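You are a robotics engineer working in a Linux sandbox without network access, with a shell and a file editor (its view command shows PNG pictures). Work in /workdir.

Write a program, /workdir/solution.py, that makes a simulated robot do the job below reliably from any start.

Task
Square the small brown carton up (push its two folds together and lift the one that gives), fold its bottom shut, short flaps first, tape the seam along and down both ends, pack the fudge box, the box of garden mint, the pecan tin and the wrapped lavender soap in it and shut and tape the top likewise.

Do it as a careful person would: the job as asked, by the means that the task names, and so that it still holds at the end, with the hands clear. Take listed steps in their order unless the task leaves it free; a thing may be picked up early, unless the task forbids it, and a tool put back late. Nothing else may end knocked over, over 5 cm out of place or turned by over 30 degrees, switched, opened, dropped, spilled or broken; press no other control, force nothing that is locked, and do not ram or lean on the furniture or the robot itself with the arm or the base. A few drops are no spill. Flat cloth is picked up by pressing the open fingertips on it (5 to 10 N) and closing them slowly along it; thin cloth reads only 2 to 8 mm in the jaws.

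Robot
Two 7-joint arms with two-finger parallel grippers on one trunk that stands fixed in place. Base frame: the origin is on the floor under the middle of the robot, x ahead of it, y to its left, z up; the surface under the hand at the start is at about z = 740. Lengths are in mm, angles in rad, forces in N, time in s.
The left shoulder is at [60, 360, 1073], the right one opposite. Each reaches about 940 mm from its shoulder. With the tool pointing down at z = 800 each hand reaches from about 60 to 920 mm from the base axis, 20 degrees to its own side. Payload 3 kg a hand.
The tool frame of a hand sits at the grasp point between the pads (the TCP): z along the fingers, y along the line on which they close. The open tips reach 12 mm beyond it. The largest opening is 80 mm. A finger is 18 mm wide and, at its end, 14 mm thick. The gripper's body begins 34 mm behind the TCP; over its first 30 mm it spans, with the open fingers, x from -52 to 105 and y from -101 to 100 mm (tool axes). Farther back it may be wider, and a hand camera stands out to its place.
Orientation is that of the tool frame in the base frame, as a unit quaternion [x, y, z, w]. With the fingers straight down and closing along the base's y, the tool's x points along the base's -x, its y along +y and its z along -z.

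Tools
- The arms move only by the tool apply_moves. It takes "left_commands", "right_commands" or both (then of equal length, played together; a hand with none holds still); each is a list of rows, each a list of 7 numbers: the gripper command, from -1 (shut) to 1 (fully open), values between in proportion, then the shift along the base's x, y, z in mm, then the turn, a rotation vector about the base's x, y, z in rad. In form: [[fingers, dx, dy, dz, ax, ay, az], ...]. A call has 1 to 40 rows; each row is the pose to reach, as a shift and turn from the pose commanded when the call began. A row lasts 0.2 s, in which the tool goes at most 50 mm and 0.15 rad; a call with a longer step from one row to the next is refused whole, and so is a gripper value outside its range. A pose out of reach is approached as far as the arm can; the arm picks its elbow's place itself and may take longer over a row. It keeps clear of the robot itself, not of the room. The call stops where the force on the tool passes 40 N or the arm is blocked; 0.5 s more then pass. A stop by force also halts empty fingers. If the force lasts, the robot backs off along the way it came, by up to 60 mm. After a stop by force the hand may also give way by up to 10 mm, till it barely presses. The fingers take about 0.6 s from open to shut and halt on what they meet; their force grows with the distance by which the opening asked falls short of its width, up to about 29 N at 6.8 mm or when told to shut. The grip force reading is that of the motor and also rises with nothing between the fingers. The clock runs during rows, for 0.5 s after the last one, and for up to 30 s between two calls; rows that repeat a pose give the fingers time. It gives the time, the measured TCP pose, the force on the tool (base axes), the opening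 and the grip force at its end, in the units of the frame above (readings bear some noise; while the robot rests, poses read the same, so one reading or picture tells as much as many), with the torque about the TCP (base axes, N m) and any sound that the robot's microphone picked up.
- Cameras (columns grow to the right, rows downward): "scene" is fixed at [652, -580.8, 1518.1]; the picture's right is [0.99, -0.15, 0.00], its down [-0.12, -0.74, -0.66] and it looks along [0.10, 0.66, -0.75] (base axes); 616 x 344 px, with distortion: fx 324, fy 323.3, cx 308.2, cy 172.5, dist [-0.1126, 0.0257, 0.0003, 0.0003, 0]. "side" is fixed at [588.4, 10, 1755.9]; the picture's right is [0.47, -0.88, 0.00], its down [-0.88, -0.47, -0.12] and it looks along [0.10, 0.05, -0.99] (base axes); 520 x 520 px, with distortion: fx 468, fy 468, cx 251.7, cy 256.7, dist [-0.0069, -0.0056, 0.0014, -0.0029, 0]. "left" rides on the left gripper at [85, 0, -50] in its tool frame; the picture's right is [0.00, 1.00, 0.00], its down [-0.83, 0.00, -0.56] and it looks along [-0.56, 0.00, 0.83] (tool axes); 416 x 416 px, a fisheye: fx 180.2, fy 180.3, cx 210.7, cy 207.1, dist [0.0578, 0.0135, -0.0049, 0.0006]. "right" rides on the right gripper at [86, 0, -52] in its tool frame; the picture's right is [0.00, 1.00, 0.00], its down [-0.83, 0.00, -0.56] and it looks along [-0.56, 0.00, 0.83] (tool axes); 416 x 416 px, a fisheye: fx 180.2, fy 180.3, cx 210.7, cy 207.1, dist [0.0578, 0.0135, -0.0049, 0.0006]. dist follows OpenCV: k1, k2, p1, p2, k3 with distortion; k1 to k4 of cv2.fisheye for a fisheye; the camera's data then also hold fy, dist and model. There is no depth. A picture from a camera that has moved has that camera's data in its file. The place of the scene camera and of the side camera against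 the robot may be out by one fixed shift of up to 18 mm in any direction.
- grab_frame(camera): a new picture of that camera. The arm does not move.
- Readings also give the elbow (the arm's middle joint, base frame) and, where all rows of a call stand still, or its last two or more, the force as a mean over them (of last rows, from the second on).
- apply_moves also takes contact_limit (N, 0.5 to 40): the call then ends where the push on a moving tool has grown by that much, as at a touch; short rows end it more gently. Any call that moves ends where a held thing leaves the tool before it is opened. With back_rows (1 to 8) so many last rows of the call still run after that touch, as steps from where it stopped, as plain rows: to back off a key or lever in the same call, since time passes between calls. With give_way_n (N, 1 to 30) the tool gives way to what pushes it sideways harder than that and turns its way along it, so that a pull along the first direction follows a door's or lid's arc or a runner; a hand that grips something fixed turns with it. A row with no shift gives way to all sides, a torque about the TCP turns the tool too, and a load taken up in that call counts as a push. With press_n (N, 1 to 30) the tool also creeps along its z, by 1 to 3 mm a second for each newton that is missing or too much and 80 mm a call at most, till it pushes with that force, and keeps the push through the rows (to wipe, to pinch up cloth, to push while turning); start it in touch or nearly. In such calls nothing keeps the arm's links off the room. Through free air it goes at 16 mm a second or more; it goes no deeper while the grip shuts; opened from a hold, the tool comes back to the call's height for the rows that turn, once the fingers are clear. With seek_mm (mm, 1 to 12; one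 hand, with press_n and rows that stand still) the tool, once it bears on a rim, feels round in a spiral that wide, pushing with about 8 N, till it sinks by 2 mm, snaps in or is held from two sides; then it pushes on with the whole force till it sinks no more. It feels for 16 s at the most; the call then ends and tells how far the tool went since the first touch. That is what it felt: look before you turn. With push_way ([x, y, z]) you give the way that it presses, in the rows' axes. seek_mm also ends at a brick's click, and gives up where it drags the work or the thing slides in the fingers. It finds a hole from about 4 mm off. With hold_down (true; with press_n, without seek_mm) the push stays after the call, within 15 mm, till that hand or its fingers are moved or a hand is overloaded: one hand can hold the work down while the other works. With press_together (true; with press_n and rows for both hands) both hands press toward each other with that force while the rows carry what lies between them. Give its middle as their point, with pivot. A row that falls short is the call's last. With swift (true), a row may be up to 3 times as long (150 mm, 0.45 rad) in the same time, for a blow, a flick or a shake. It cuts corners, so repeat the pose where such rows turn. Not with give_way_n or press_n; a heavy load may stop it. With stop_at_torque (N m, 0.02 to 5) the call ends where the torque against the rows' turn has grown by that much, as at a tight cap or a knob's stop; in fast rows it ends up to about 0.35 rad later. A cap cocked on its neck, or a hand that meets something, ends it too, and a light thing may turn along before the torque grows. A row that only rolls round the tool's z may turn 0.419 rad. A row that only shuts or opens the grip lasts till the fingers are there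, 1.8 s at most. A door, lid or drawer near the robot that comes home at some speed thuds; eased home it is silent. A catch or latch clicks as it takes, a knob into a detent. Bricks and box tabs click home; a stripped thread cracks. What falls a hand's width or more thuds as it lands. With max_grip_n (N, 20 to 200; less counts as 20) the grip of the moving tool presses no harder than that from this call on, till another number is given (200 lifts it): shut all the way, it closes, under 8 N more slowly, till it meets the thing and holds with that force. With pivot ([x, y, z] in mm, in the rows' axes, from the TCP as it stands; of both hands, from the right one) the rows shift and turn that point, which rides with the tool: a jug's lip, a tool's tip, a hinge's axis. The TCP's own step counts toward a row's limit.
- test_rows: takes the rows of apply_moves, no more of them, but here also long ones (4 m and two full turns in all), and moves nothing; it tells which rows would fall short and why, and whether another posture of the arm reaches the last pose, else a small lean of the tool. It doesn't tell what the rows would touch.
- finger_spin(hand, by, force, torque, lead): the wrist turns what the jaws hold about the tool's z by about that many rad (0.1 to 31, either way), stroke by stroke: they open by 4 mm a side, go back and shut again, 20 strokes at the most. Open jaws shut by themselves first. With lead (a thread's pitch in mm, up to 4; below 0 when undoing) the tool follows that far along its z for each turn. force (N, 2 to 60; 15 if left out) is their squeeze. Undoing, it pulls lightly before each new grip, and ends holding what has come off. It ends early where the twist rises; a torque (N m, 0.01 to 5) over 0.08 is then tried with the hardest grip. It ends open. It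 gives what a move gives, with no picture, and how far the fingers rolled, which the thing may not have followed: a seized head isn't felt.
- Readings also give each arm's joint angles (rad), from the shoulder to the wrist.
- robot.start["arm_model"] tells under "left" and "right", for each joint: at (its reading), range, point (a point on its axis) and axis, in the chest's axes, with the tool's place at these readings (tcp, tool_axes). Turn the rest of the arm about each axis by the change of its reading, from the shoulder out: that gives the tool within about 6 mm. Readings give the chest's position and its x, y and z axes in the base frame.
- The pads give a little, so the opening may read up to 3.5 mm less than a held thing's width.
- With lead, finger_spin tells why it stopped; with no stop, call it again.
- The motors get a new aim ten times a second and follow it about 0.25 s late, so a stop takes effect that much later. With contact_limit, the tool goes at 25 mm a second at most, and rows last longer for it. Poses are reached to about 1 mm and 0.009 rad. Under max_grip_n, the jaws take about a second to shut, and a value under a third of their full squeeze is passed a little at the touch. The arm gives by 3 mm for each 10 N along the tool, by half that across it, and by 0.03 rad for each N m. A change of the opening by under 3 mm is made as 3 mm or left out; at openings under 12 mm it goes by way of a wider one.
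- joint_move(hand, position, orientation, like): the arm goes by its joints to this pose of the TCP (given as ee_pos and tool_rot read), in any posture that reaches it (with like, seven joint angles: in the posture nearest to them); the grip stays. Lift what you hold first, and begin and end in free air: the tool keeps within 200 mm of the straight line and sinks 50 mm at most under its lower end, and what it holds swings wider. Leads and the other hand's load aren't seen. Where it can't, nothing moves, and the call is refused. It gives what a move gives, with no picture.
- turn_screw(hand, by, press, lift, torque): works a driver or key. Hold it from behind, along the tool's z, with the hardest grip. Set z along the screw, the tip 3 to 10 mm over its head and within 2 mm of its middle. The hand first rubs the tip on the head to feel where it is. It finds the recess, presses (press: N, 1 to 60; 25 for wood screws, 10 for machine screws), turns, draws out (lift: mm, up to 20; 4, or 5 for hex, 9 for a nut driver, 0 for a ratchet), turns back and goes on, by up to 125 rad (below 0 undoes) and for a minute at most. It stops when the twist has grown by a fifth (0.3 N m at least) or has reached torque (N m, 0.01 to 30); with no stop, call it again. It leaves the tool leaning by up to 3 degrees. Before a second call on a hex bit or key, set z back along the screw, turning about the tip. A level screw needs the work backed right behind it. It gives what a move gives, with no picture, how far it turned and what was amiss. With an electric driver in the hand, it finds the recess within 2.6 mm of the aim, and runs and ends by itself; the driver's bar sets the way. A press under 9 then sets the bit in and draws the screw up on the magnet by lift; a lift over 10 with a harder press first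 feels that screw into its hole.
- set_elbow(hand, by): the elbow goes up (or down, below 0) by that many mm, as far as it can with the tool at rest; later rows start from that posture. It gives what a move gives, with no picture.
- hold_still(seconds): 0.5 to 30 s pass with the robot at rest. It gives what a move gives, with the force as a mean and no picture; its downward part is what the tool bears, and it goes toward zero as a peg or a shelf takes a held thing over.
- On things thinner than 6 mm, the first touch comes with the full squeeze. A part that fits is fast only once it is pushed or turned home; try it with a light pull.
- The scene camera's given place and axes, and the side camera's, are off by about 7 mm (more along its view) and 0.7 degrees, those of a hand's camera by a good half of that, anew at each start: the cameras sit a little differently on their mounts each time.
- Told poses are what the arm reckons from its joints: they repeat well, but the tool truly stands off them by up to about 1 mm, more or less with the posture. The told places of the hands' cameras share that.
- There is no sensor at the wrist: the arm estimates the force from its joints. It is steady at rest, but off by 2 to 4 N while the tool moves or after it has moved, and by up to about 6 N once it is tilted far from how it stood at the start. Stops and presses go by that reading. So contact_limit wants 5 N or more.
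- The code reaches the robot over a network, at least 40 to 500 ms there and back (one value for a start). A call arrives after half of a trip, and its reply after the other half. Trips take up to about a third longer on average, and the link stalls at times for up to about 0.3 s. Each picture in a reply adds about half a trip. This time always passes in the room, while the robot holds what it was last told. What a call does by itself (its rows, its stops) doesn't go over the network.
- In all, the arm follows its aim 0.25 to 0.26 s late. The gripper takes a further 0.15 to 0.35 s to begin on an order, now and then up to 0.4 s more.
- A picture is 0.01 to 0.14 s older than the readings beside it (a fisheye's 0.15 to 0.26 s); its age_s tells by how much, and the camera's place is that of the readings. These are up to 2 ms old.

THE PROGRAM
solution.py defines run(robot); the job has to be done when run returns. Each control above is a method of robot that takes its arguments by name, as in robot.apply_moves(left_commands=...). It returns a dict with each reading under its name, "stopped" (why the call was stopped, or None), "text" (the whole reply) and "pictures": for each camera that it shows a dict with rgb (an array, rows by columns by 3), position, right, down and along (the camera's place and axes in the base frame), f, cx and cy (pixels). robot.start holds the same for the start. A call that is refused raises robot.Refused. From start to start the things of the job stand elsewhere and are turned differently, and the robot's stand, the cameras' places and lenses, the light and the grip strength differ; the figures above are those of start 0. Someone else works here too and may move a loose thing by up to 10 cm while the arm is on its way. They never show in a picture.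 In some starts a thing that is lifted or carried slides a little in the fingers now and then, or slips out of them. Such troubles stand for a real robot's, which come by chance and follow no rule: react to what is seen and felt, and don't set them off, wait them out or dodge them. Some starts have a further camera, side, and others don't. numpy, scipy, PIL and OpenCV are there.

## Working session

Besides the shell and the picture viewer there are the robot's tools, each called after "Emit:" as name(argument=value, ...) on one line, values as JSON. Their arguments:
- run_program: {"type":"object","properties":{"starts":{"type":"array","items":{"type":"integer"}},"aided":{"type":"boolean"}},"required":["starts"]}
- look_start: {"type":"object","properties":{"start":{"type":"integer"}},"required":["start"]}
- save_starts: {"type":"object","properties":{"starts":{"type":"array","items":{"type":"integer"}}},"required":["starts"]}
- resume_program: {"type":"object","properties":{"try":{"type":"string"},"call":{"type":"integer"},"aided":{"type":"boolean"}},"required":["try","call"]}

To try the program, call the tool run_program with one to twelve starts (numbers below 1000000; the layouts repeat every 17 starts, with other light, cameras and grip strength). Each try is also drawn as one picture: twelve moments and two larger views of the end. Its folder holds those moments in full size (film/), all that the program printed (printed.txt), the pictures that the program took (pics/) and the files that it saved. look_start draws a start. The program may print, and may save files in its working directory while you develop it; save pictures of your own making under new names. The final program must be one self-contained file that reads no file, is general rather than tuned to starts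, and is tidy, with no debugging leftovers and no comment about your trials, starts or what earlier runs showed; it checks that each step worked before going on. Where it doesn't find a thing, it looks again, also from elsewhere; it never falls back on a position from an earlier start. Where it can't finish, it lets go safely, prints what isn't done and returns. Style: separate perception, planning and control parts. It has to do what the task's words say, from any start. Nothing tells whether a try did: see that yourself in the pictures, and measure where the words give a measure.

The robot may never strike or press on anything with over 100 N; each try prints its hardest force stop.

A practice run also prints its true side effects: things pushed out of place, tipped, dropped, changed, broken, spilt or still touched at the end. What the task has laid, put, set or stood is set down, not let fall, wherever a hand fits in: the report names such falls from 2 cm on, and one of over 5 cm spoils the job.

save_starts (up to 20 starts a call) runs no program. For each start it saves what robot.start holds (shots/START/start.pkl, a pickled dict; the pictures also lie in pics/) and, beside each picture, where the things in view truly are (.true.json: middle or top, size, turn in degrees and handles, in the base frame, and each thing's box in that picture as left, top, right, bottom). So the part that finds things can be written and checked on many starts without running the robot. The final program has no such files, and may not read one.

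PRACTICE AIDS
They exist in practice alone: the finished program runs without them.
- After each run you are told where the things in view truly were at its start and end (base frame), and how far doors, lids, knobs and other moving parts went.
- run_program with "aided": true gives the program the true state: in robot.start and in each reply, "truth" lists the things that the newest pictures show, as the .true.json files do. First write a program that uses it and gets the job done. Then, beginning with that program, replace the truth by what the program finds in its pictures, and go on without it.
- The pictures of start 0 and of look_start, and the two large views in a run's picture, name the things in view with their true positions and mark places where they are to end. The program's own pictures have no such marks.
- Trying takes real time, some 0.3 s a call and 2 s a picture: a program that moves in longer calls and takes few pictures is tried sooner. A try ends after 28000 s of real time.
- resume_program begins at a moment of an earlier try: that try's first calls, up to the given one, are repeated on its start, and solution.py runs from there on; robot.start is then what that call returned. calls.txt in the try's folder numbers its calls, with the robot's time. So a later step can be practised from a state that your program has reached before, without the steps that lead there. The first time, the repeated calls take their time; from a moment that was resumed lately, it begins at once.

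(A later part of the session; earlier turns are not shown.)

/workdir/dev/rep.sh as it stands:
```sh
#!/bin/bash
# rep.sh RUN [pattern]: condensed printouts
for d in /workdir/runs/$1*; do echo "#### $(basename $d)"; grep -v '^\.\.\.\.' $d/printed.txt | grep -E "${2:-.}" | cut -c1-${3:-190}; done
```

Emit:
run_program(starts=[34,35,44,45,46,47,48,50], aided=true)

```text
start 34: the program ran to its end; ended at 483 s after 181 calls; force stops 0; side effects: none; picture: runs/091_start34/film.png
truly, at the start (base frame, mm): fudge box middle [739.0, 313.0, 760.0], turned 180.0 degrees; small brown carton inside top [691.0, -50.0, 818.0], turned -93.0 degrees; box of garden mint middle [738.0, 213.0, 764.0], turned 180.0 degrees; pecan tin middle [642.0, 313.0, 763.0], turned 180.0 degrees; wrapped lavender soap middle [641.0, 218.0, 757.0], turned 180.0 degrees; small brown carton back bottom flap middle [640.0, -197.0, 751.0], turned to 0.0 degrees (shut 90.0, open 0.0); small brown carton right bottom flap middle [643.0, -228.0, 744.0], turned to -0.0 degrees (shut 90.0, open 0.0); small brown carton front bottom flap middle [647.0, -48.0, 742.0], turned to 0.0 degrees (shut 90.0, open 0.0); small brown carton left bottom flap middle [652.0, -18.0, 748.0], turned to 0.0 degrees (shut 90.0, open 0.0); small brown carton back wall middle [729.0, -202.0, 751.0], turned to 178.0 degrees (shut 90.0, open 0.0); small brown carton left wall middle [737.0, -22.0, 748.0], turned to 2.0 degrees (shut 90.0, open 0.0); wooden gift tray middle [693.0, 263.0, 745.0], turned 180.0 degrees; fish oil capsule middle [470.0, 613.0, 810.0], turned 2.0 degrees; small brown carton back top flap middle [818.0, -206.0, 751.0], turned to 0.0 degrees (shut 90.0, open 0.0);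 small brown carton front top flap middle [824.0, -56.0, 742.0], turned to 0.0 degrees (shut 90.0, open 0.0); pill dish middle [470.0, 630.0, 810.0], turned 0.0 degrees
truly, at the end (base frame, mm): small brown carton middle [679.0, -178.0, 792.0], turned 158.0 degrees; fudge box middle [739.0, 313.0, 760.0], turned 180.0 degrees; small brown carton inside top [708.0, -106.0, 748.0], turned 158.0 degrees; box of garden mint middle [738.0, 213.0, 764.0], turned 180.0 degrees; pecan tin middle [642.0, 313.0, 763.0], turned 180.0 degrees; wrapped lavender soap middle [641.0, 218.0, 757.0], turned 180.0 degrees; small brown carton front top flap middle [679.0, -177.0, 881.0], turned to 0.3 degrees (shut 90.0, open 0.0); small brown carton back top flap middle [731.0, -34.0, 881.0], turned to 1.1 degrees (shut 90.0, open 0.0); small brown carton right top flap middle [606.0, -65.0, 877.0], turned to -0.1 degrees (shut 90.0, open 0.0); small brown carton left top flap middle [804.0, -145.0, 877.0], turned to 0.8 degrees (shut 90.0, open 0.0); small brown carton right wall middle [606.0, -65.0, 792.0], turned to 87.4 degrees (shut 90.0, open 0.0); small brown carton back wall middle [731.0, -33.0, 792.0], turned to 92.6 degrees (shut 90.0, open 0.0); small brown carton left wall middle [804.0, -145.0, 792.0], turned to 87.4 degrees (shut 90.0, open 0.0); small brown carton right bottom flap middle [642.0, -78.0, 746.0], turned to 89.9 degrees (shut 90.0, open 0.0); small brown carton front bottom flap middle [694.0, -142.0, 742.0], turned to 90.1 degrees (shut 90.0, open 0.0); small brown carton back bottom flap middle [717.0, -68.0, 742.0], turned to 90.2 degrees (shut 90.0, open 0.0)
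truly, parts that move: small brown carton back bottom flap turns from 90 (shut) to 0 (open) degrees: 0 at the start, -1.4 to 90.3 on the way, 90.2 at the end; small brown carton right bottom flap turns from 90 (shut) to 0 (open) degrees: -0 at the start, -0 to 149.5 on the way, 89.9 at the end; small brown carton front bottom flap turns from 90 (shut) to 0 (open) degrees: 0 at the start, -1.5 to 90.2 on the way, 90.1 at the end; small brown carton left bottom flap turns from 90 (shut) to 0 (open) degrees: 0 at the start, 0 to 149.8 on the way, 89.9 at the end; small brown carton back wall turns from 90 (shut) to 0 (open) degrees: 178 at the start, 45 to 178 on the way, 92.6 at the end; small brown carton left wall turns from 90 (shut) to 0 (open) degrees: 2 at the start, 2 to 135 on the way, 87.4 at the end; small brown carton back top flap turns from 90 (shut) to 0 (open) degrees: 0 at the start, 0 to 1.9 on the way, 1.1 at the end; small brown carton front top flap turns from 90 (shut) to 0 (open) degrees: 0 at the start, 0 to 2.5 on the way, 0.3 at the end

start 35: the program ran to its end; ended at 451 s after 182 calls; force stops 0; side effects: none; picture: runs/091_start35/film.png
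truly, at the start (base frame, mm): fudge box middle [731.0, 179.0, 760.0], turned -87.0 degrees; small brown carton inside top [727.0, -161.0, 818.0], turned -99.0 degrees; box of garden mint middle [831.0, 184.0, 764.0], turned -87.0 degrees; pecan tin middle [736.0, 82.0, 763.0], turned -87.0 degrees; wrapped lavender soap middle [831.0, 87.0, 757.0], turned -87.0 degrees; small brown carton back bottom flap middle [660.0, -302.0, 751.0], turned to 0.0 degrees (shut 90.0, open 0.0); small brown carton front bottom flap middle [683.0, -154.0, 742.0], turned to 0.0 degrees (shut 90.0, open 0.0); small brown carton left bottom flap middle [692.0, -125.0, 748.0], turned to 0.0 degrees (shut 90.0, open 0.0); lid middle [750.0, 510.0, 1010.0], turned 90.0 degrees; small brown carton back wall middle [748.0, -316.0, 751.0], turned to 178.0 degrees (shut 90.0, open 0.0); small brown carton left wall middle [776.0, -138.0, 748.0], turned to 2.0 degrees (shut 90.0, open 0.0); water bottle middle [750.0, 510.0, 906.0], turned 90.0 degrees; wooden gift tray middle [783.0, 137.0, 745.0], turned -87.0 degrees; small brown carton back top flap middle [835.0, -330.0, 751.0], turned to 0.0 degrees (shut 90.0, open 0.0); fish oil capsule middle [470.0, 513.0, 810.0], turned 2.0 degrees; small brown carton front top flap middle [859.0, -182.0, 742.0], turned to 0.0 degrees (shut 90.0, open 0.0)
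truly, at the end (base frame, mm): small brown carton middle [688.0, -244.0, 848.0], turned 67.0 degrees; fudge box middle [731.0, 179.0, 760.0], turned -87.0 degrees; small brown carton inside top [759.0, -190.0, 852.0], turned 67.0 degrees; box of garden mint middle [831.0, 184.0, 764.0], turned -87.0 degrees; pecan tin middle [736.0, 82.0, 763.0], turned -87.0 degrees; wrapped lavender soap middle [831.0, 87.0, 757.0], turned -87.0 degrees; small brown carton left wall middle [716.0, -177.0, 955.0], turned to 87.6 degrees (shut 90.0, open 0.0); small brown carton left top flap middle [638.0, -144.0, 955.0], turned to 1.1 degrees (shut 90.0, open 0.0); small brown carton left bottom flap middle [759.0, -195.0, 917.0], turned to 89.9 degrees (shut 90.0, open 0.0); small brown carton back top flap middle [666.0, -68.0, 849.0], turned to 0.9 degrees (shut 90.0, open 0.0); small brown carton front bottom flap middle [749.0, -228.0, 850.0], turned to 90.2 degrees (shut 90.0, open 0.0); small brown carton back wall middle [748.0, -102.0, 849.0], turned to 92.4 degrees (shut 90.0, open 0.0); small brown carton front top flap middle [606.0, -209.0, 848.0], turned to 0.4 degrees (shut 90.0, open 0.0); small brown carton back bottom flap middle [779.0, -157.0, 847.0], turned to 90.2 degrees (shut 90.0, open 0.0)
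truly, parts that move: small brown carton back bottom flap turns from 90 (shut) to 0 (open) degrees: 0 at the start, -1.5 to 90.3 on the way, 90.2 at the end; small brown carton front bottom flap turns from 90 (shut) to 0 (open) degrees: 0 at the start, -1.5 to 90.3 on the way, 90.2 at the end; small brown carton left bottom flap turns from 90 (shut) to 0 (open) degrees: 0 at the start, 0 to 149.4 on the way, 89.9 at the end; small brown carton back wall turns from 90 (shut) to 0 (open) degrees: 178 at the start, 45 to 178 on the way, 92.4 at the end; small brown carton left wall turns from 90 (shut) to 0 (open) degrees: 2 at the start, 2 to 135 on the way, 87.6 at the end; small brown carton back top flap turns from 90 (shut) to 0 (open) degrees: 0 at the start, 0 to 2.2 on the way, 0.9 at the end; small brown carton front top flap turns from 90 (shut) to 0 (open) degrees: 0 at the start, 0 to 2.3 on the way, 0.4 at the end; small brown carton left top flap turns from 90 (shut) to 0 (open) degrees: 0 at the start, 0 to 1.1 on the way, 1.1 at the end

start 44: the program ran to its end; ended at 967 s after 424 calls; force stops 1, the hardest at 46 N; side effects: none; picture: runs/091_start44/film.png
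truly, at the start (base frame, mm): fudge box middle [689.0, 176.0, 760.0], turned 115.0 degrees; small brown carton inside top [572.0, -105.0, 818.0], turned -98.0 degrees; box of garden mint middle [599.0, 133.0, 764.0], turned 115.0 degrees; pecan tin middle [648.0, 263.0, 763.0], turned 115.0 degrees; wrapped lavender soap middle [562.0, 223.0, 757.0], turned 115.0 degrees; small brown carton back wall middle [596.0, -259.0, 751.0], turned to 178.0 degrees (shut 90.0, open 0.0); small brown carton back bottom flap middle [508.0, -247.0, 751.0], turned to 0.0 degrees (shut 90.0, open 0.0); small brown carton right wall middle [592.0, -289.0, 744.0], turned to 2.0 degrees (shut 90.0, open 0.0); small brown carton right bottom flap middle [508.0, -278.0, 744.0], turned to -0.0 degrees (shut 90.0, open 0.0); small brown carton back top flap middle [684.0, -271.0, 751.0], turned to 0.0 degrees (shut 90.0, open 0.0); small brown carton front bottom flap middle [528.0, -99.0, 742.0], turned to 0.0 degrees (shut 90.0, open 0.0); small brown carton left wall middle [620.0, -81.0, 748.0], turned to 2.0 degrees (shut 90.0, open 0.0); small brown carton right top flap middle [676.0, -301.0, 744.0], turned to -0.0 degrees (shut 90.0, open 0.0); small brown carton left bottom flap middle [536.0, -70.0, 748.0], turned to 0.0 degrees (shut 90.0, open 0.0); small brown carton front top flap middle [704.0, -123.0, 742.0], turned to 0.0 degrees (shut 90.0, open 0.0); small brown carton left top flap middle [705.0, -92.0, 748.0], turned to 0.0 degrees (shut 90.0, open 0.0)
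truly, at the end (base frame, mm): small brown carton middle [599.0, -204.0, 792.0], turned 161.0 degrees; fudge box middle [612.0, -157.0, 759.0], turned 69.0 degrees; small brown carton inside top [625.0, -132.0, 748.0], turned 161.0 degrees; box of garden mint middle [635.0, -86.0, 767.0], turned -18.0 degrees; pecan tin middle [634.0, -89.0, 806.0], turned -178.0 degrees; wrapped lavender soap middle [610.0, -158.0, 788.0], turned 159.0 degrees; small brown carton left top flap middle [686.0, -155.0, 839.0], turned to 90.0 degrees (shut 90.0, open 0.0); small brown carton right top flap middle [558.0, -107.0, 839.0], turned to 90.1 degrees (shut 90.0, open 0.0); small brown carton front top flap middle [612.0, -168.0, 843.0], turned to 90.3 degrees (shut 90.0, open 0.0); small brown carton left wall middle [723.0, -167.0, 792.0], turned to 87.8 degrees (shut 90.0, open 0.0); small brown carton back top flap middle [632.0, -94.0, 843.0], turned to 90.3 degrees (shut 90.0, open 0.0); small brown carton right wall middle [521.0, -95.0, 792.0], turned to 87.8 degrees (shut 90.0, open 0.0); small brown carton back wall middle [645.0, -58.0, 792.0], turned to 92.2 degrees (shut 90.0, open 0.0); small brown carton left bottom flap middle [686.0, -155.0, 745.0], turned to 89.7 degrees (shut 90.0, open 0.0); small brown carton front bottom flap middle [612.0, -168.0, 742.0], turned to 90.0 degrees (shut 90.0, open 0.0); small brown carton back bottom flap middle [632.0, -94.0, 742.0], turned to 90.0 degrees (shut 90.0, open 0.0)
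truly, parts that move: small brown carton back wall turns from 90 (shut) to 0 (open) degrees: 178 at the start, 45 to 178 on the way, 92.2 at the end; small brown carton back bottom flap turns from 90 (shut) to 0 (open) degrees: 0 at the start, -5.7 to 90.3 on the way, 90 at the end; small brown carton right wall turns from 90 (shut) to 0 (open) degrees: 2 at the start, 2 to 135 on the way, 87.8 at the end; small brown carton right bottom flap turns from 90 (shut) to 0 (open) degrees: -0 at the start, -0 to 149.6 on the way, 89.7 at the end; small brown carton back top flap turns from 90 (shut) to 0 (open) degrees: 0 at the start, -122.4 to 90.3 on the way, 90.3 at the end; small brown carton front bottom flap turns from 90 (shut) to 0 (open) degrees: 0 at the start, -5.8 to 90.3 on the way, 90 at the end; small brown carton left wall turns from 90 (shut) to 0 (open) degrees: 2 at the start, 2 to 135 on the way, 87.8 at the end; small brown carton right top flap turns from 90 (shut) to 0 (open) degrees: -0 at the start, -1 to 149.4 on the way, 90.1 at the end

start 45: the program ran to its end; ended at 766 s after 340 calls; force stops 0; side effects: none; picture: runs/091_start45/film.png
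truly, at the start (base frame, mm): small brown carton middle [706.0, -170.0, 742.0], turned -70.0 degrees; fudge box middle [727.0, 101.0, 760.0], turned 79.0 degrees; small brown carton inside top [664.0, -185.0, 818.0], turned -70.0 degrees; box of garden mint middle [629.0, 119.0, 764.0], turned 79.0 degrees; pecan tin middle [745.0, 196.0, 763.0], turned 79.0 degrees; wrapped lavender soap middle [652.0, 214.0, 757.0], turned 79.0 degrees; wooden gift tray middle [686.0, 154.0, 745.0], turned 79.0 degrees; small brown carton left bottom flap middle [616.0, -170.0, 748.0], turned to 0.0 degrees (shut 90.0, open 0.0); small brown carton front bottom flap middle [622.0, -200.0, 742.0], turned to 0.0 degrees (shut 90.0, open 0.0); small brown carton back bottom flap middle [673.0, -341.0, 751.0], turned to 0.0 degrees (shut 90.0, open 0.0); water bottle middle [700.0, 510.0, 906.0], turned 90.0 degrees; small brown carton left wall middle [696.0, -142.0, 748.0], turned to 2.0 degrees (shut 90.0, open 0.0); small brown carton back wall middle [756.0, -311.0, 751.0], turned to 178.0 degrees (shut 90.0, open 0.0); small brown carton left top flap middle [776.0, -113.0, 748.0], turned to 0.0 degrees (shut 90.0, open 0.0); small brown carton front top flap middle [790.0, -140.0, 742.0], turned to 0.0 degrees (shut 90.0, open 0.0); small yellow t-shirt middle [962.0, 241.0, 774.0], its own corners (two of the hem, then the upper outer ends) [[962.0, 172.0, 742.0], [962.0, 229.0, 741.0], [1056.0, 270.0, 741.0], [880.0, 182.0, 745.0]], the middle of its top edge [967.0, 332.0, 741.0], 21% lying open
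truly, at the end (base frame, mm): small brown carton middle [608.0, -212.0, 792.0], turned 160.0 degrees; fudge box middle [621.0, -168.0, 759.0], turned 70.0 degrees; small brown carton inside top [634.0, -140.0, 748.0], turned 160.0 degrees; box of garden mint middle [646.0, -98.0, 767.0], turned 161.0 degrees; pecan tin middle [648.0, -98.0, 806.0], turned 148.0 degrees; wrapped lavender soap middle [622.0, -163.0, 788.0], turned 159.0 degrees; small brown carton left top flap middle [695.0, -164.0, 839.0], turned to 90.1 degrees (shut 90.0, open 0.0); small brown carton right top flap middle [567.0, -113.0, 839.0], turned to 90.1 degrees (shut 90.0, open 0.0); small brown carton front top flap middle [621.0, -176.0, 843.0], turned to 90.3 degrees (shut 90.0, open 0.0); small brown carton back top flap middle [642.0, -101.0, 843.0], turned to 90.3 degrees (shut 90.0, open 0.0); small brown carton left wall middle [732.0, -176.0, 792.0], turned to 87.5 degrees (shut 90.0, open 0.0); small brown carton right wall middle [531.0, -101.0, 792.0], turned to 87.5 degrees (shut 90.0, open 0.0); small brown carton back wall middle [655.0, -65.0, 792.0], turned to 92.5 degrees (shut 90.0, open 0.0); small brown carton left bottom flap middle [695.0, -164.0, 745.0], turned to 89.7 degrees (shut 90.0, open 0.0); small brown carton front bottom flap middle [621.0, -176.0, 742.0], turned to 90.0 degrees (shut 90.0, open 0.0); small brown carton back bottom flap middle [642.0, -101.0, 742.0], turned to 90.0 degrees (shut 90.0, open 0.0)
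truly, parts that move: small brown carton left bottom flap turns from 90 (shut) to 0 (open) degrees: 0 at the start, 0 to 149.4 on the way, 89.7 at the end; small brown carton front bottom flap turns from 90 (shut) to 0 (open) degrees: 0 at the start, -1.4 to 90.3 on the way, 90 at the end; small brown carton back bottom flap turns from 90 (shut) to 0 (open) degrees: 0 at the start, -1.4 to 90.3 on the way, 90 at the end; small brown carton left wall turns from 90 (shut) to 0 (open) degrees: 2 at the start, 2 to 135 on the way, 87.5 at the end; small brown carton back wall turns from 90 (shut) to 0 (open) degrees: 178 at the start, 45 to 178 on the way, 92.5 at the end; small brown carton left top flap turns from 90 (shut) to 0 (open) degrees: 0 at the start, -1.7 to 149.1 on the way, 90.1 at the end; small brown carton front top flap turns from 90 (shut) to 0 (open) degrees: 0 at the start, -124.1 to 90.3 on the way, 90.3 at the end; small brown carton back top flap turns from 90 (shut) to 0 (open) degrees: 0 at the start, -122.7 to 90.3 on the way, 90.3 at the end

start 46: the program ran to its end; ended at 471 s after 182 calls; force stops 0; side effects: none; picture: runs/091_start46/film.png
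truly, at the start (base frame, mm): small brown carton middle [733.0, -117.0, 742.0], turned -74.0 degrees; fudge box middle [725.0, 216.0, 760.0], turned -117.0 degrees; small brown carton inside top [690.0, -130.0, 818.0], turned -74.0 degrees; box of garden mint middle [814.0, 170.0, 764.0], turned -117.0 degrees; pecan tin middle [681.0, 130.0, 763.0], turned -117.0 degrees; wrapped lavender soap middle [765.0, 86.0, 757.0], turned -117.0 degrees; lid middle [800.0, 510.0, 1010.0], turned 90.0 degrees; wooden gift tray middle [749.0, 153.0, 745.0], turned -117.0 degrees; water bottle middle [800.0, 510.0, 906.0], turned 90.0 degrees; small brown carton back bottom flap middle [688.0, -286.0, 751.0], turned to 0.0 degrees (shut 90.0, open 0.0); small brown carton front bottom flap middle [647.0, -142.0, 742.0], turned to 0.0 degrees (shut 90.0, open 0.0); small brown carton left bottom flap middle [643.0, -112.0, 748.0], turned to 0.0 degrees (shut 90.0, open 0.0); fish oil capsule middle [520.0, 513.0, 810.0], turned 2.0 degrees; fish oil capsule middle [520.0, 533.0, 810.0], turned 2.0 degrees; pill dish middle [520.0, 530.0, 810.0], turned 0.0 degrees; fish oil capsule middle [520.0, 553.0, 810.0], turned 2.0 degrees
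truly, at the end (base frame, mm): small brown carton middle [699.0, -242.0, 792.0], turned 164.0 degrees; fudge box middle [725.0, 216.0, 760.0], turned -117.0 degrees; small brown carton inside top [720.0, -168.0, 748.0], turned 164.0 degrees; box of garden mint middle [814.0, 170.0, 764.0], turned -117.0 degrees; pecan tin middle [681.0, 130.0, 763.0], turned -117.0 degrees; wrapped lavender soap middle [765.0, 86.0, 757.0], turned -117.0 degrees; small brown carton front top flap middle [699.0, -241.0, 881.0], turned to 1.4 degrees (shut 90.0, open 0.0); small brown carton back top flap middle [734.0, -93.0, 881.0], turned to 0.7 degrees (shut 90.0, open 0.0); small brown carton right top flap middle [614.0, -139.0, 877.0], turned to -0.1 degrees (shut 90.0, open 0.0); small brown carton left top flap middle [819.0, -196.0, 877.0], turned to 0.9 degrees (shut 90.0, open 0.0); small brown carton back wall middle [735.0, -93.0, 792.0], turned to 92.5 degrees (shut 90.0, open 0.0); small brown carton right wall middle [614.0, -139.0, 792.0], turned to 87.5 degrees (shut 90.0, open 0.0); small brown carton left wall middle [820.0, -196.0, 792.0], turned to 87.5 degrees (shut 90.0, open 0.0); small brown carton front bottom flap middle [710.0, -205.0, 742.0], turned to 90.1 degrees (shut 90.0, open 0.0); small brown carton right bottom flap middle [651.0, -148.0, 746.0], turned to 89.9 degrees (shut 90.0, open 0.0); small brown carton back bottom flap middle [724.0, -129.0, 742.0], turned to 90.2 degrees (shut 90.0, open 0.0)
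truly, parts that move: small brown carton back bottom flap turns from 90 (shut) to 0 (open) degrees: 0 at the start, -1.4 to 90.3 on the way, 90.2 at the end; small brown carton front bottom flap turns from 90 (shut) to 0 (open) degrees: 0 at the start, -1.6 to 90.3 on the way, 90.1 at the end; small brown carton left bottom flap turns from 90 (shut) to 0 (open) degrees: 0 at the start, 0 to 149.6 on the way, 89.9 at the end; small brown carton back wall turns from 90 (shut) to 0 (open) degrees: 178 at the start, 45 to 178 on the way, 92.5 at the end; small brown carton left wall turns from 90 (shut) to 0 (open) degrees: 2 at the start, 2 to 135 on the way, 87.5 at the end; small brown carton left top flap turns from 90 (shut) to 0 (open) degrees: 0 at the start, 0 to 1.1 on the way, 0.9 at the end; small brown carton front top flap turns from 90 (shut) to 0 (open) degrees: 0 at the start, 0 to 1.7 on the way, 1.4 at the end; small brown carton back top flap turns from 90 (shut) to 0 (open) degrees: 0 at the start, 0 to 1.7 on the way, 0.7 at the end

start 47: the program ran to its end; ended at 883 s after 339 calls; force stops 0; side effects: none; picture: runs/091_start47/film.png
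truly, at the start (base frame, mm): fudge box middle [572.0, 120.0, 760.0], turned -10.0 degrees; small brown carton inside top [700.0, -105.0, 818.0], turned -118.0 degrees; box of garden mint middle [590.0, 218.0, 764.0], turned -10.0 degrees; pecan tin middle [667.0, 102.0, 763.0], turned -10.0 degrees; wrapped lavender soap middle [684.0, 196.0, 757.0], turned -10.0 degrees; small brown carton back bottom flap middle [591.0, -217.0, 751.0], turned to 0.0 degrees (shut 90.0, open 0.0); small brown carton right bottom flap middle [580.0, -246.0, 744.0], turned to -0.0 degrees (shut 90.0, open 0.0); small brown carton back wall middle [670.0, -259.0, 751.0], turned to 178.0 degrees (shut 90.0, open 0.0); small brown carton right wall middle [655.0, -285.0, 744.0], turned to 2.0 degrees (shut 90.0, open 0.0); small brown carton front bottom flap middle [660.0, -85.0, 742.0], turned to 0.0 degrees (shut 90.0, open 0.0); small brown carton left bottom flap middle [678.0, -60.0, 748.0], turned to 0.0 degrees (shut 90.0, open 0.0); wooden gift tray middle [625.0, 161.0, 745.0], turned -10.0 degrees; small brown carton right top flap middle [731.0, -325.0, 744.0], turned to -0.0 degrees (shut 90.0, open 0.0); small brown carton back top flap middle [748.0, -300.0, 751.0], turned to 0.0 degrees (shut 90.0, open 0.0); small brown carton left wall middle [753.0, -99.0, 748.0], turned to 2.0 degrees (shut 90.0, open 0.0); lid middle [700.0, 510.0, 1010.0], turned 90.0 degrees
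truly, at the end (base frame, mm): small brown carton middle [607.0, -222.0, 792.0], turned 160.0 degrees; fudge box middle [620.0, -177.0, 759.0], turned 71.0 degrees; small brown carton inside top [634.0, -150.0, 748.0], turned 160.0 degrees; box of garden mint middle [644.0, -112.0, 767.0], turned -21.0 degrees; pecan tin middle [644.0, -110.0, 806.0], turned 68.0 degrees; wrapped lavender soap middle [620.0, -179.0, 788.0], turned -19.0 degrees; small brown carton left top flap middle [695.0, -174.0, 839.0], turned to 90.1 degrees (shut 90.0, open 0.0); small brown carton right top flap middle [567.0, -124.0, 839.0], turned to 90.0 degrees (shut 90.0, open 0.0); small brown carton front top flap middle [620.0, -186.0, 843.0], turned to 90.3 degrees (shut 90.0, open 0.0); small brown carton left wall middle [731.0, -185.0, 792.0], turned to 87.5 degrees (shut 90.0, open 0.0); small brown carton back top flap middle [641.0, -112.0, 843.0], turned to 90.3 degrees (shut 90.0, open 0.0); small brown carton right wall middle [530.0, -113.0, 792.0], turned to 87.5 degrees (shut 90.0, open 0.0); small brown carton back wall middle [654.0, -76.0, 792.0], turned to 92.5 degrees (shut 90.0, open 0.0); small brown carton left bottom flap middle [695.0, -174.0, 745.0], turned to 89.7 degrees (shut 90.0, open 0.0); small brown carton front bottom flap middle [620.0, -186.0, 742.0], turned to 90.0 degrees (shut 90.0, open 0.0); small brown carton back bottom flap middle [641.0, -112.0, 742.0], turned to 90.0 degrees (shut 90.0, open 0.0)
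truly, parts that move: small brown carton back bottom flap turns from 90 (shut) to 0 (open) degrees: 0 at the start, -1.5 to 90.3 on the way, 90 at the end; small brown carton right bottom flap turns from 90 (shut) to 0 (open) degrees: -0 at the start, -0 to 149.3 on the way, 89.8 at the end; small brown carton back wall turns from 90 (shut) to 0 (open) degrees: 178 at the start, 45 to 178 on the way, 92.5 at the end; small brown carton right wall turns from 90 (shut) to 0 (open) degrees: 2 at the start, 2 to 135 on the way, 87.5 at the end; small brown carton front bottom flap turns from 90 (shut) to 0 (open) degrees: 0 at the start, -1.5 to 90.2 on the way, 90 at the end; small brown carton left bottom flap turns from 90 (shut) to 0 (open) degrees: 0 at the start, 0 to 149.2 on the way, 89.7 at the end; small brown carton right top flap turns from 90 (shut) to 0 (open) degrees: -0 at the start, -0.5 to 148.8 on the way, 90 at the end; small brown carton back top flap turns from 90 (shut) to 0 (open) degrees: 0 at the start, -122.8 to 90.3 on the way, 90.3 at the end

start 48: the program ran to its end; ended at 862 s after 342 calls; force stops 1, the hardest at 40 N; side effects: none; picture: runs/091_start48/film.png
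truly, at the start (base frame, mm): small brown carton middle [649.0, -68.0, 742.0], turned -99.0 degrees; fudge box middle [535.0, 125.0, 760.0], turned 6.0 degrees; small brown carton inside top [604.0, -61.0, 818.0], turned -99.0 degrees; box of garden mint middle [524.0, 225.0, 764.0], turned 6.0 degrees; pecan tin middle [632.0, 136.0, 763.0], turned 6.0 degrees; wrapped lavender soap middle [621.0, 230.0, 757.0], turned 6.0 degrees; lid middle [650.0, 560.0, 1010.0], turned 90.0 degrees; water bottle middle [650.0, 560.0, 906.0], turned 90.0 degrees; small brown carton back bottom flap middle [538.0, -203.0, 751.0], turned to 0.0 degrees (shut 90.0, open 0.0); small brown carton right bottom flap middle [537.0, -233.0, 744.0], turned to -0.0 degrees (shut 90.0, open 0.0); wooden gift tray middle [575.0, 180.0, 745.0], turned 6.0 degrees; small brown carton back wall middle [626.0, -216.0, 751.0], turned to 178.0 degrees (shut 90.0, open 0.0); small brown carton right wall middle [621.0, -246.0, 744.0], turned to 2.0 degrees (shut 90.0, open 0.0); small brown carton front bottom flap middle [561.0, -55.0, 742.0], turned to 0.0 degrees (shut 90.0, open 0.0); small brown carton left bottom flap middle [569.0, -25.0, 748.0], turned to 0.0 degrees (shut 90.0, open 0.0); small brown carton back top flap middle [713.0, -230.0, 751.0], turned to 0.0 degrees (shut 90.0, open 0.0)
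truly, at the end (base frame, mm): small brown carton middle [602.0, -197.0, 792.0], turned 160.0 degrees; fudge box middle [614.0, -152.0, 759.0], turned 69.0 degrees; small brown carton inside top [629.0, -125.0, 748.0], turned 160.0 degrees; box of garden mint middle [638.0, -86.0, 767.0], turned -20.0 degrees; pecan tin middle [639.0, -86.0, 806.0], turned 83.0 degrees; wrapped lavender soap middle [616.0, -154.0, 788.0], turned -19.0 degrees; small brown carton left top flap middle [690.0, -149.0, 839.0], turned to 90.0 degrees (shut 90.0, open 0.0); small brown carton right top flap middle [562.0, -99.0, 839.0], turned to 90.0 degrees (shut 90.0, open 0.0); small brown carton front top flap middle [615.0, -161.0, 843.0], turned to 90.3 degrees (shut 90.0, open 0.0); small brown carton left wall middle [726.0, -160.0, 792.0], turned to 87.5 degrees (shut 90.0, open 0.0); small brown carton back top flap middle [636.0, -87.0, 843.0], turned to 90.3 degrees (shut 90.0, open 0.0); small brown carton right wall middle [525.0, -87.0, 792.0], turned to 87.5 degrees (shut 90.0, open 0.0); small brown carton back wall middle [649.0, -51.0, 792.0], turned to 92.5 degrees (shut 90.0, open 0.0); small brown carton left bottom flap middle [690.0, -149.0, 745.0], turned to 89.7 degrees (shut 90.0, open 0.0); small brown carton front bottom flap middle [615.0, -161.0, 742.0], turned to 90.0 degrees (shut 90.0, open 0.0); small brown carton back bottom flap middle [636.0, -87.0, 742.0], turned to 90.0 degrees (shut 90.0, open 0.0)
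truly, parts that move: small brown carton back bottom flap turns from 90 (shut) to 0 (open) degrees: 0 at the start, -1.4 to 90.3 on the way, 90 at the end; small brown carton right bottom flap turns from 90 (shut) to 0 (open) degrees: -0 at the start, -0 to 149.2 on the way, 89.7 at the end; small brown carton back wall turns from 90 (shut) to 0 (open) degrees: 178 at the start, 45 to 178 on the way, 92.5 at the end; small brown carton right wall turns from 90 (shut) to 0 (open) degrees: 2 at the start, 2 to 135 on the way, 87.5 at the end; small brown carton front bottom flap turns from 90 (shut) to 0 (open) degrees: 0 at the start, -1.4 to 90.3 on the way, 90 at the end; small brown carton left bottom flap turns from 90 (shut) to 0 (open) degrees: 0 at the start, 0 to 149.7 on the way, 89.7 at the end; small brown carton back top flap turns from 90 (shut) to 0 (open) degrees: 0 at the start, -122.1 to 90.3 on the way, 90.3 at the end; small brown carton right top flap turns from 90 (shut) to 0 (open) degrees: -0 at the start, -0.2 to 148.7 on the way, 90 at the end

start 50: the program ran to its end; ended at 851 s after 347 calls; force stops 0; side effects: none; picture: runs/091_start50/film.png
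truly, at the start (base frame, mm): small brown carton middle [607.0, -87.0, 742.0], turned -6.0 degrees; fudge box middle [634.0, 135.0, 760.0], turned 46.0 degrees; small brown carton inside top [602.0, -131.0, 818.0], turned -6.0 degrees; box of garden mint middle [562.0, 204.0, 764.0], turned 46.0 degrees; pecan tin middle [701.0, 205.0, 763.0], turned 46.0 degrees; wrapped lavender soap middle [633.0, 271.0, 757.0], turned 46.0 degrees; small brown carton left bottom flap middle [568.0, -168.0, 748.0], turned to 0.0 degrees (shut 90.0, open 0.0); small brown carton front bottom flap middle [597.0, -175.0, 742.0], turned to 0.0 degrees (shut 90.0, open 0.0); lid middle [650.0, 560.0, 1010.0], turned 90.0 degrees; wooden gift tray middle [629.0, 202.0, 745.0], turned 46.0 degrees; small brown carton left wall middle [577.0, -84.0, 748.0], turned to 2.0 degrees (shut 90.0, open 0.0); small brown carton back bottom flap middle [746.0, -191.0, 751.0], turned to 0.0 degrees (shut 90.0, open 0.0); water bottle middle [650.0, 560.0, 906.0], turned 90.0 degrees; small brown carton right bottom flap middle [777.0, -190.0, 744.0], turned to -0.0 degrees (shut 90.0, open 0.0); blue tape gun middle [664.0, -464.0, 769.0], turned -4.0 degrees; small brown carton back wall middle [756.0, -102.0, 751.0], turned to 178.0 degrees (shut 90.0, open 0.0)
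truly, at the end (base frame, mm): small brown carton middle [602.0, -208.0, 792.0], turned 160.0 degrees; fudge box middle [615.0, -163.0, 759.0], turned 70.0 degrees; small brown carton inside top [628.0, -136.0, 748.0], turned 160.0 degrees; box of garden mint middle [639.0, -97.0, 767.0], turned -20.0 degrees; pecan tin middle [639.0, -98.0, 806.0], turned 114.0 degrees; wrapped lavender soap middle [614.0, -165.0, 788.0], turned -20.0 degrees; small brown carton left top flap middle [689.0, -160.0, 839.0], turned to 90.0 degrees (shut 90.0, open 0.0); small brown carton right top flap middle [561.0, -110.0, 839.0], turned to 90.0 degrees (shut 90.0, open 0.0); small brown carton front top flap middle [615.0, -172.0, 843.0], turned to 90.3 degrees (shut 90.0, open 0.0); small brown carton back top flap middle [635.0, -98.0, 843.0], turned to 90.3 degrees (shut 90.0, open 0.0); small brown carton left wall middle [725.0, -171.0, 792.0], turned to 87.5 degrees (shut 90.0, open 0.0); small brown carton right wall middle [525.0, -98.0, 792.0], turned to 87.5 degrees (shut 90.0, open 0.0); small brown carton back wall middle [649.0, -62.0, 792.0], turned to 92.5 degrees (shut 90.0, open 0.0); small brown carton left bottom flap middle [689.0, -160.0, 745.0], turned to 89.7 degrees (shut 90.0, open 0.0); small brown carton front bottom flap middle [615.0, -172.0, 742.0], turned to 90.0 degrees (shut 90.0, open 0.0); small brown carton back bottom flap middle [635.0, -98.0, 742.0], turned to 90.0 degrees (shut 90.0, open 0.0)
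truly, parts that move: small brown carton left bottom flap turns from 90 (shut) to 0 (open) degrees: 0 at the start, 0 to 149.8 on the way, 89.7 at the end; small brown carton front bottom flap turns from 90 (shut) to 0 (open) degrees: 0 at the start, -2 to 90.3 on the way, 90 at the end; small brown carton left wall turns from 90 (shut) to 0 (open) degrees: 2 at the start, 2 to 135 on the way, 87.5 at the end; small brown carton back bottom flap turns from 90 (shut) to 0 (open) degrees: 0 at the start, -1.7 to 90.3 on the way, 90 at the end; small brown carton right bottom flap turns from 90 (shut) to 0 (open) degrees: -0 at the start, -0.1 to 149.5 on the way, 89.7 at the end; small brown carton back wall turns from 90 (shut) to 0 (open) degrees: 178 at the start, 45 to 178 on the way, 92.5 at the end; small brown carton front top flap turns from 90 (shut) to 0 (open) degrees: 0 at the start, -123.3 to 90.3 on the way, 90.3 at the end; small brown carton left top flap turns from 90 (shut) to 0 (open) degrees: 0 at the start, -0.1 to 148.9 on the way, 90 at the end
```

```bash
cd /workdir; dev/rep.sh 091 'FAIL|anew|TAPE|== end|SLID|Trace|Error|stopped|thud|None' 150
```

```text
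#### 091_start34
  TAPE #124 [1.0, 1.0, 1.0] laps(682,-110,-19) c87 F[100, 99, 90, 90] a0.76
Starting the step anew: a hand could not reach its place.
Starting the step anew: a hand could not reach its place.
Starting the step anew: a hand could not reach its place.
FAILED the carton does not come out as it should
#### 091_start35
  TAPE #123 [1.0, 1.0, 1.0] laps(683,-169,-19) c87 F[99, 98, 90, 90] a0.75
Starting the step anew: a hand could not reach its place.
Starting the step anew: a hand could not reach its place.
Starting the step anew: a hand could not reach its place.
  look #173 t432 None a0.00 | true  end(718,-173,-23) c88 F[1, 1, 1, 0] 3.0s
  look #176 t437 None a0.00 | true  end(718,-173,-23) c88 F[1, 1, 1, 0] 3.2s
  look #179 t444 None a0.00 | true  end(718,-173,-23) c88 F[1, 1, 1, 0] 3.2s
FAILED the carton is not to be seen
#### 091_start44
  TAPE #123 [1.0, 1.0, 1.0] laps(622,-131,-20) c88 F[99, 99, 89, 89] a0.70
    #197 den mint in hand [-6.3 -1.2 21.5] w69.4 SLID
    #318 hold_down:1798 F[-2  0  7][-1 -4  2] w40.2,22.1 stopped in row 4 (left hand): the force on the tool passed its limit at 46 N (the readings
  TAPE #364 [0.1, 0.0, 0.0] ight(612,-101,-78) c93 F[89, 89, 90, 90] a0.44
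  TAPE #424 [1.0, 1.0, 1.0] ight(621,-132,-20) c93 F[89, 89, 90, 90] a0.69
== end #424 t966
#### 091_start45
  TAPE #124 [1.0, 1.0, 1.0] laps(629,-137,-20) c87 F[98, 97, 90, 90] a0.75
  TAPE #340 [1.0, 1.0, 1.0] ight(633,-138,-21) c93 F[91, 90, 90, 90] a0.73
== end #340 t765
#### 091_start46
  TAPE #126 [1.0, 1.0, 1.0] laps(687,-159,-19) c87 F[96, 97, 90, 90] a0.73
    #140 squeezing:1546 F[-1  2  0][ 1 -4 -1] w59.6,59.9  heard: thud
Starting the step anew: a hand could not reach its place.
Starting the step anew: a hand could not reach its place.
    #173 squeezing:1546 F[-1  1 -1][ 1 -3  0] w59.6,59.9  heard: thud
Starting the step anew: a hand could not reach its place.
FAILED the carton does not come out as it should
#### 091_start47
    #97 tape gun in hand [-32.3  19.8  -2.4] w23.0 SLID
    #101 tape gun in hand [-33.9  16.7  -2.3] w22.0 SLID
  TAPE #123 [1.0, 1.0, 1.0] laps(631,-148,-20) c87 F[100, 99, 90, 90] a0.71
    #311 tape gun in hand [-32.   19.7  -2.6] w23.0 SLID
    #317 tape gun in hand [-33.4  17.2  -3. ] w22.0 SLID
  TAPE #339 [1.0, 1.0, 1.0] ight(631,-148,-20) c93 F[91, 90, 90, 90] a0.65
== end #339 t882
#### 091_start48
  gun #12 (687,-496,-14) a0.97 err None None
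    #22 open_tube:1648 F[0 6 1][ 1 -1  1] w0.0,80.0 stopped in row 10 (right hand): the force on the tool passed its limit at 40 N (the readin
    #87 tape gun in hand [-33.   19.6  -1.6] w23.1 SLID
    #93 tape gun in hand [-36.1  17.5  -1.8] w22.1 SLID
  TAPE #115 [1.0, 1.0, 1.0] laps(624,-123,-20) c88 F[99, 98, 90, 90] a0.78
    #302 tape gun in hand [-33.7  20.8  -0.7] w23.1 SLID
    #307 tape gun in hand [-36.2  17.4  -0.7] w22.1 SLID
    #314 tape_seam:1791 F[ 0  2 -1][1 0 0] w39.9,0.0 stopped in row 18 (right hand): the held thing left the tool; the commanded pose is now th
Starting the step anew: stopped in row 18 (right hand): the held thing left the tool; the commanded pose is now the measured one.
  TAPE #342 [1.0, 1.0, 1.0] ight(625,-122,-21) c93 F[91, 89, 90, 90] a0.68
== end #342 t860
#### 091_start50
    #105 tape gun in hand [-35.2  20.2  -2.5] w23.0 SLID
    #109 tape gun in hand [-36.8  17.1  -1.5] w22.1 SLID
  TAPE #131 [1.0, 1.0, 1.0] laps(623,-135,-20) c88 F[98, 97, 90, 89] a0.74
    #320 tape gun in hand [-35.6  19.7  -1.2] w23.0 SLID
    #325 tape gun in hand [-36.9  17.   -1.1] w22.1 SLID
  TAPE #347 [1.0, 1.0, 1.0] ight(625,-135,-21) c93 F[89, 88, 90, 90] a0.71
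== end #347 t850
```

```bash
cd /workdir; for s in 34 35 46; do echo "### $s"; grep '[a-z]' runs/091_start$s/printed.txt | sed -n '/== 5/,$p' | cut -c1-260 | head -14; done; echo; grep '[a-z]' runs/091_start44/printed.txt | sed -n '/== 11/,$p' | cut -c1-220 | head -44;  grep '[a-z]' runs/091_start48/printed.txt | sed -n '/== 1 /,/== 2/p' | cut -c1-220
```

```text
### 34
== 5 turning the carton over #124 t327
  look #127 t331 laps(683,-109,-19) c87 F[100, 99, 89, 89] a0.70 | true laps(682,-108,-19) c87 F[90, 91, 90, 90] 0.3s
    #137 roll_over:1920 F[ 3 11  2][-3 -9  0] w60.5,60.8  left hand out of reach, approached as far as the arm can: row 7 (row 7: the arm is stretched; short by 9.0 mm 
Starting the step anew: a hand could not reach its place.
  look #144 t379 laps(687,-106,-19) c92 F[48, 26, 94, 78] a0.65 | true ight(687,-107,-19) c92 F[0, 0, 1, 0] 4.5s
    #149 roll_over:1920 F[ 7 20  7][ -7 -18   8] w60.8,61.2 
    #154 roll_over:1920 F[12 15  2][-11 -16  -2] w60.8,60.8  left hand out of reach, approached as far as the arm can: row 7 (row 7: the arm is stretched; short by 9.0 mm 
Starting the step anew: a hand could not reach its place.
  look #161 t429 laps(697,-102,-20) c88 F[49, 80, 55, 70] a0.67 | true laps(697,-102,-20) c88 F[90, 90, 90, 90] 1.8s
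    #171 roll_over:1919 F[ 8 16  0][ -7 -15  -1] w60.5,60.1  left hand out of reach, approached as far as the arm can: row 20 (row 20: the arm is stretched; short by 5.0 m
Starting the step anew: a hand could not reach its place.
  look #178 t477 laps(706,-104,-22) c93 F[77, 27, 94, 76] a0.73 | true ight(705,-105,-22) c93 F[1, 0, 1, 0] 2.0s
FAILED the carton does not come out as it should
### 35
== 5 turning the carton over #123 t309
  look #126 t311 laps(683,-169,-19) c87 F[99, 98, 89, 89] a0.77 | true laps(682,-168,-19) c87 F[90, 90, 90, 90] 0.3s
    #135 roll_over:1919 F[ 2  8 -1][  0 -11  -3] w60.2,60.2  left hand out of reach, approached as far as the arm can: row 19 (row 19: the arm is stretched; short by 3.0 m
Starting the step anew: a hand could not reach its place.
  look #142 t352 laps(687,-166,-18) c93 F[60, 31, 84, 93] a0.67 | true ight(688,-166,-18) c93 F[0, 0, 1, 0] 2.4s
    #151 roll_over:1919 F[10 13 -1][ -6 -16  -3] w60.2,60.5  left hand out of reach, approached as far as the arm can: row 20 (row 20: the arm is stretched; short by 4.0 m
Starting the step anew: a hand could not reach its place.
  look #158 t395 laps(704,-163,-20) c88 F[63, 79, 55, 69] a0.70 | true laps(704,-162,-20) c87 F[90, 90, 90, 90] 2.5s
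    #164 roll_over:1920 F[ 9 16 -3][ -7 -18   1] w60.2,60.2  left hand out of reach, approached as far as the arm can: row 2 (row 2: joint 7 at its end (1 is at the should
Starting the step anew: a hand could not reach its place.
    #169 views_from:1484 F[2 1 2][ 1 -2 -2] w79.9,79.9  left hand out of reach, approached as far as the arm can: row 2 (row 2: joint 7 at its end (1 is at the should
    #170 jm travel left [0.1, 0.9, 0.2, 1.1, 1.3, 1.6, 2.1] -> [ 0.2  0.3  0.4  1.6  0.2  0.9 -0.8] 
    #171 jm travel right [0.2, 0.3, -0.5, 2.1, 1.6, 1.6, 1.8] -> [ 0.4  0.  -0.4  1.9  0.5  1.1 -1.4] 
  look #173 t432 None a0.00 | true  end(718,-173,-23) c88 F[1, 1, 1, 0] 3.0s
### 46
== 5 turning the carton over #126 t325
  look #129 t329 laps(688,-159,-19) c88 F[96, 97, 90, 89] a0.73 | true laps(687,-158,-19) c87 F[90, 90, 90, 90] 0.3s
    #139 roll_over:1919 F[ 1 10  0][ -2 -14   2] w59.9,60.3  left hand out of reach, approached as far as the arm can: row 19 (row 19: the arm is stretched; short by 4.0 m
    #140 squeezing:1546 F[-1  2  0][ 1 -4 -1] w59.6,59.9  heard: thud
Starting the step anew: a hand could not reach its place.
  look #146 t373 laps(695,-160,-16) c92 F[47, 78, 97, 80] a0.64 | true ight(694,-160,-17) c92 F[0, 0, 1, 0] 4.1s
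    #156 roll_over:1919 F[ 7 13 -1][ -7 -15   0] w60.7,61.0  left hand out of reach, approached as far as the arm can: row 20 (row 20: the arm is stretched; short by 3.0 m
Starting the step anew: a hand could not reach its place.
  look #163 t421 laps(709,-153,-15) c88 F[48, 78, 81, 71] a0.75 | true laps(708,-152,-15) c87 F[90, 90, 90, 90] 1.8s
    #166 roll_over:1918 F[ 6 20  0][ -7 -24   2] w59.9,59.9 
    #167 roll_over:1919 F[ 6 20  0][ -5 -23  -1] w59.9,59.9 
    #168 roll_over:1920 F[ 4 19 10][ -8 -27   8] w58.8,59.9 
    #171 roll_over:1918 F[ 1 23  1][ -4 -27   5] w59.2,61.4 
    #172 roll_over:1919 F[ 5 18  0][ -5 -22   1] w59.6,60.7  left hand out of reach, approached as far as the arm can: row 20 (row 20: the arm is stretched; short by 5.0 m

== 11 folding the top shut #254 t568
  look #261 t596 ight(626,-112,-109) c92 F[90, 89, -70, -68] a0.76 | true ight(626,-111,-108) c92 F[90, 90, -70, -70] 1.1s
  look #272 t626 ight(622,-131,-21) c92 F[89, 89, -68, 1] a0.81 | true ight(622,-130,-21) c92 F[90, 90, -70, 0] 0.6s
  look #284 t654 ight(621,-130,-21) c92 F[89, 89, 1, -4] a0.80 | true ight(621,-130,-21) c92 F[90, 90, 0, -4] 0.7s
  look #291 t675 ight(622,-130,-21) c92 F[89, 89, 39, 35] a0.77 | true ight(622,-130,-21) c92 F[90, 90, 36, 36] 0.6s
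== 12 taping the top #291 t675
  gun #296 (683,-482,-1) a0.93 err [-2.2 -0.9 -0.4] ('', [740.0, 798.0], 0)
  gun #303 (682,-482,-1) a0.92 err [-2.8 -1.1 -0.3] ('', [740.0, 798.0], 0)
    #307 tape gun in hand [-35.4  16.8  -1.7] w22.1 
    #318 hold_down:1798 F[-2  0  7][-1 -4  2] w40.2,22.1 stopped in row 4 (left hand): the force on the tool passed its limit at 46 N (the readings
    #320 jm tape_seam right [0.2, 0.1, -0.1, 2.3, 1.9, 1.2, 0.1] -> [-0.2  0.4 -0.4  1.8  1.5  1.9  0.2] 
  gun #329 (791,-487,-2) a0.89 err [-2.7 -1.7 -0.9] ('', [740.0, 798.0], 0)
  gun #334 (791,-486,-2) a0.89 err [-3.2 -1.1 -0.9] ('', [740.0, 798.0], 0)
  gun #345 (642,-455,-1) a0.95 err [-1.4 -0.  -0.8] ('', [740.0, 798.0], 0)
    #349 tape gun in hand [-46.6  17.5  -2. ] w22.1 
  gun #357 (682,-483,-2) a0.91 err [-2.8 -1.2 -0.8] ('', [740.0, 798.0], 0)
  look #360 t809 ight(612,-103,-78) c92 F[89, 89, 41, 39] a0.68 | true ight(611,-101,-77) c92 F[90, 90, 41, 41] 1.4s
  TAPE #364 [0.1, 0.0, 0.0] ight(612,-101,-78) c93 F[89, 89, 90, 90] a0.44
  look #374 t838 ight(619,-133,-20) c92 F[89, 89, 43, 20] a0.77 | true ight(618,-132,-20) c92 F[90, 90, 41, 20] 0.6s
  look #381 t859 ight(619,-133,-21) c92 F[89, 89, 44, 38] a0.80 | true ight(619,-132,-20) c92 F[90, 90, 41, 38] 0.7s
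  gun #389 (682,-483,-2) a0.94 err [-2.7 -0.8 -0.9] ('', [740.0, 798.0], 0)
    #393 tape gun in hand [-34.4  17.6  -1.6] w22.1 
    #396 press_tape_on:1829 F[-1 -2 12][ 6 -6  4] w79.5,22.6  heard: rip
    #397 lay_tape:1809 F[ 0 -3 11][ 5 -6  5] w79.5,22.6  heard: rip, rip
    #398 lay_tape:1809 F[ 1 -3 11][-1 -4 10] w79.5,22.6  heard: rip
    #401 lay_tape:1815 F[-2 -2 12][-2 -5 10] w39.7,22.6  heard: rip, rip, rip, rip, rip
    #402 lay_tape:1816 F[-1 -3 13][-4 -3  3] w39.7,22.1  heard: rip
    #405 lay_tape:1818 F[ 5 -4 11][-9  0  3] w39.0,22.1  heard: rip, rip
    #406 lay_tape:1819 F[ 4 -4 11][ 0 -3  3] w39.0,22.1  heard: snap
  gun #417 (684,-483,-2) a0.90 err [-2.4 -1.3 -0. ] ('', [740.0, 798.0], 0)
  look #420 t961 ight(621,-132,-20) c92 F[89, 89, 80, 70] a0.75 | true ight(622,-131,-20) c92 F[90, 90, 90, 90] 0.5s
  TAPE #424 [1.0, 1.0, 1.0] ight(621,-132,-20) c93 F[89, 89, 90, 90] a0.69
== end #424 t966
== 1 squaring the carton #12 t17
    #16 break_creases:1632 F[ 2 26  2][ -3 -25   3] w0.0,0.0 
    #22 open_tube:1648 F[0 6 1][ 1 -1  1] w0.0,80.0 stopped in row 10 (right hand): the force on the tool passed its limit at 40 N (the readin
  look #31 t78 ying(634,-158,-98) c81 F[2, 0, 0, 0] a0.84 | true ying(636,-158,-98) c80 F[0, 0, 0, 0] 0.5s
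== 2 standing the carton up #32 t81
```

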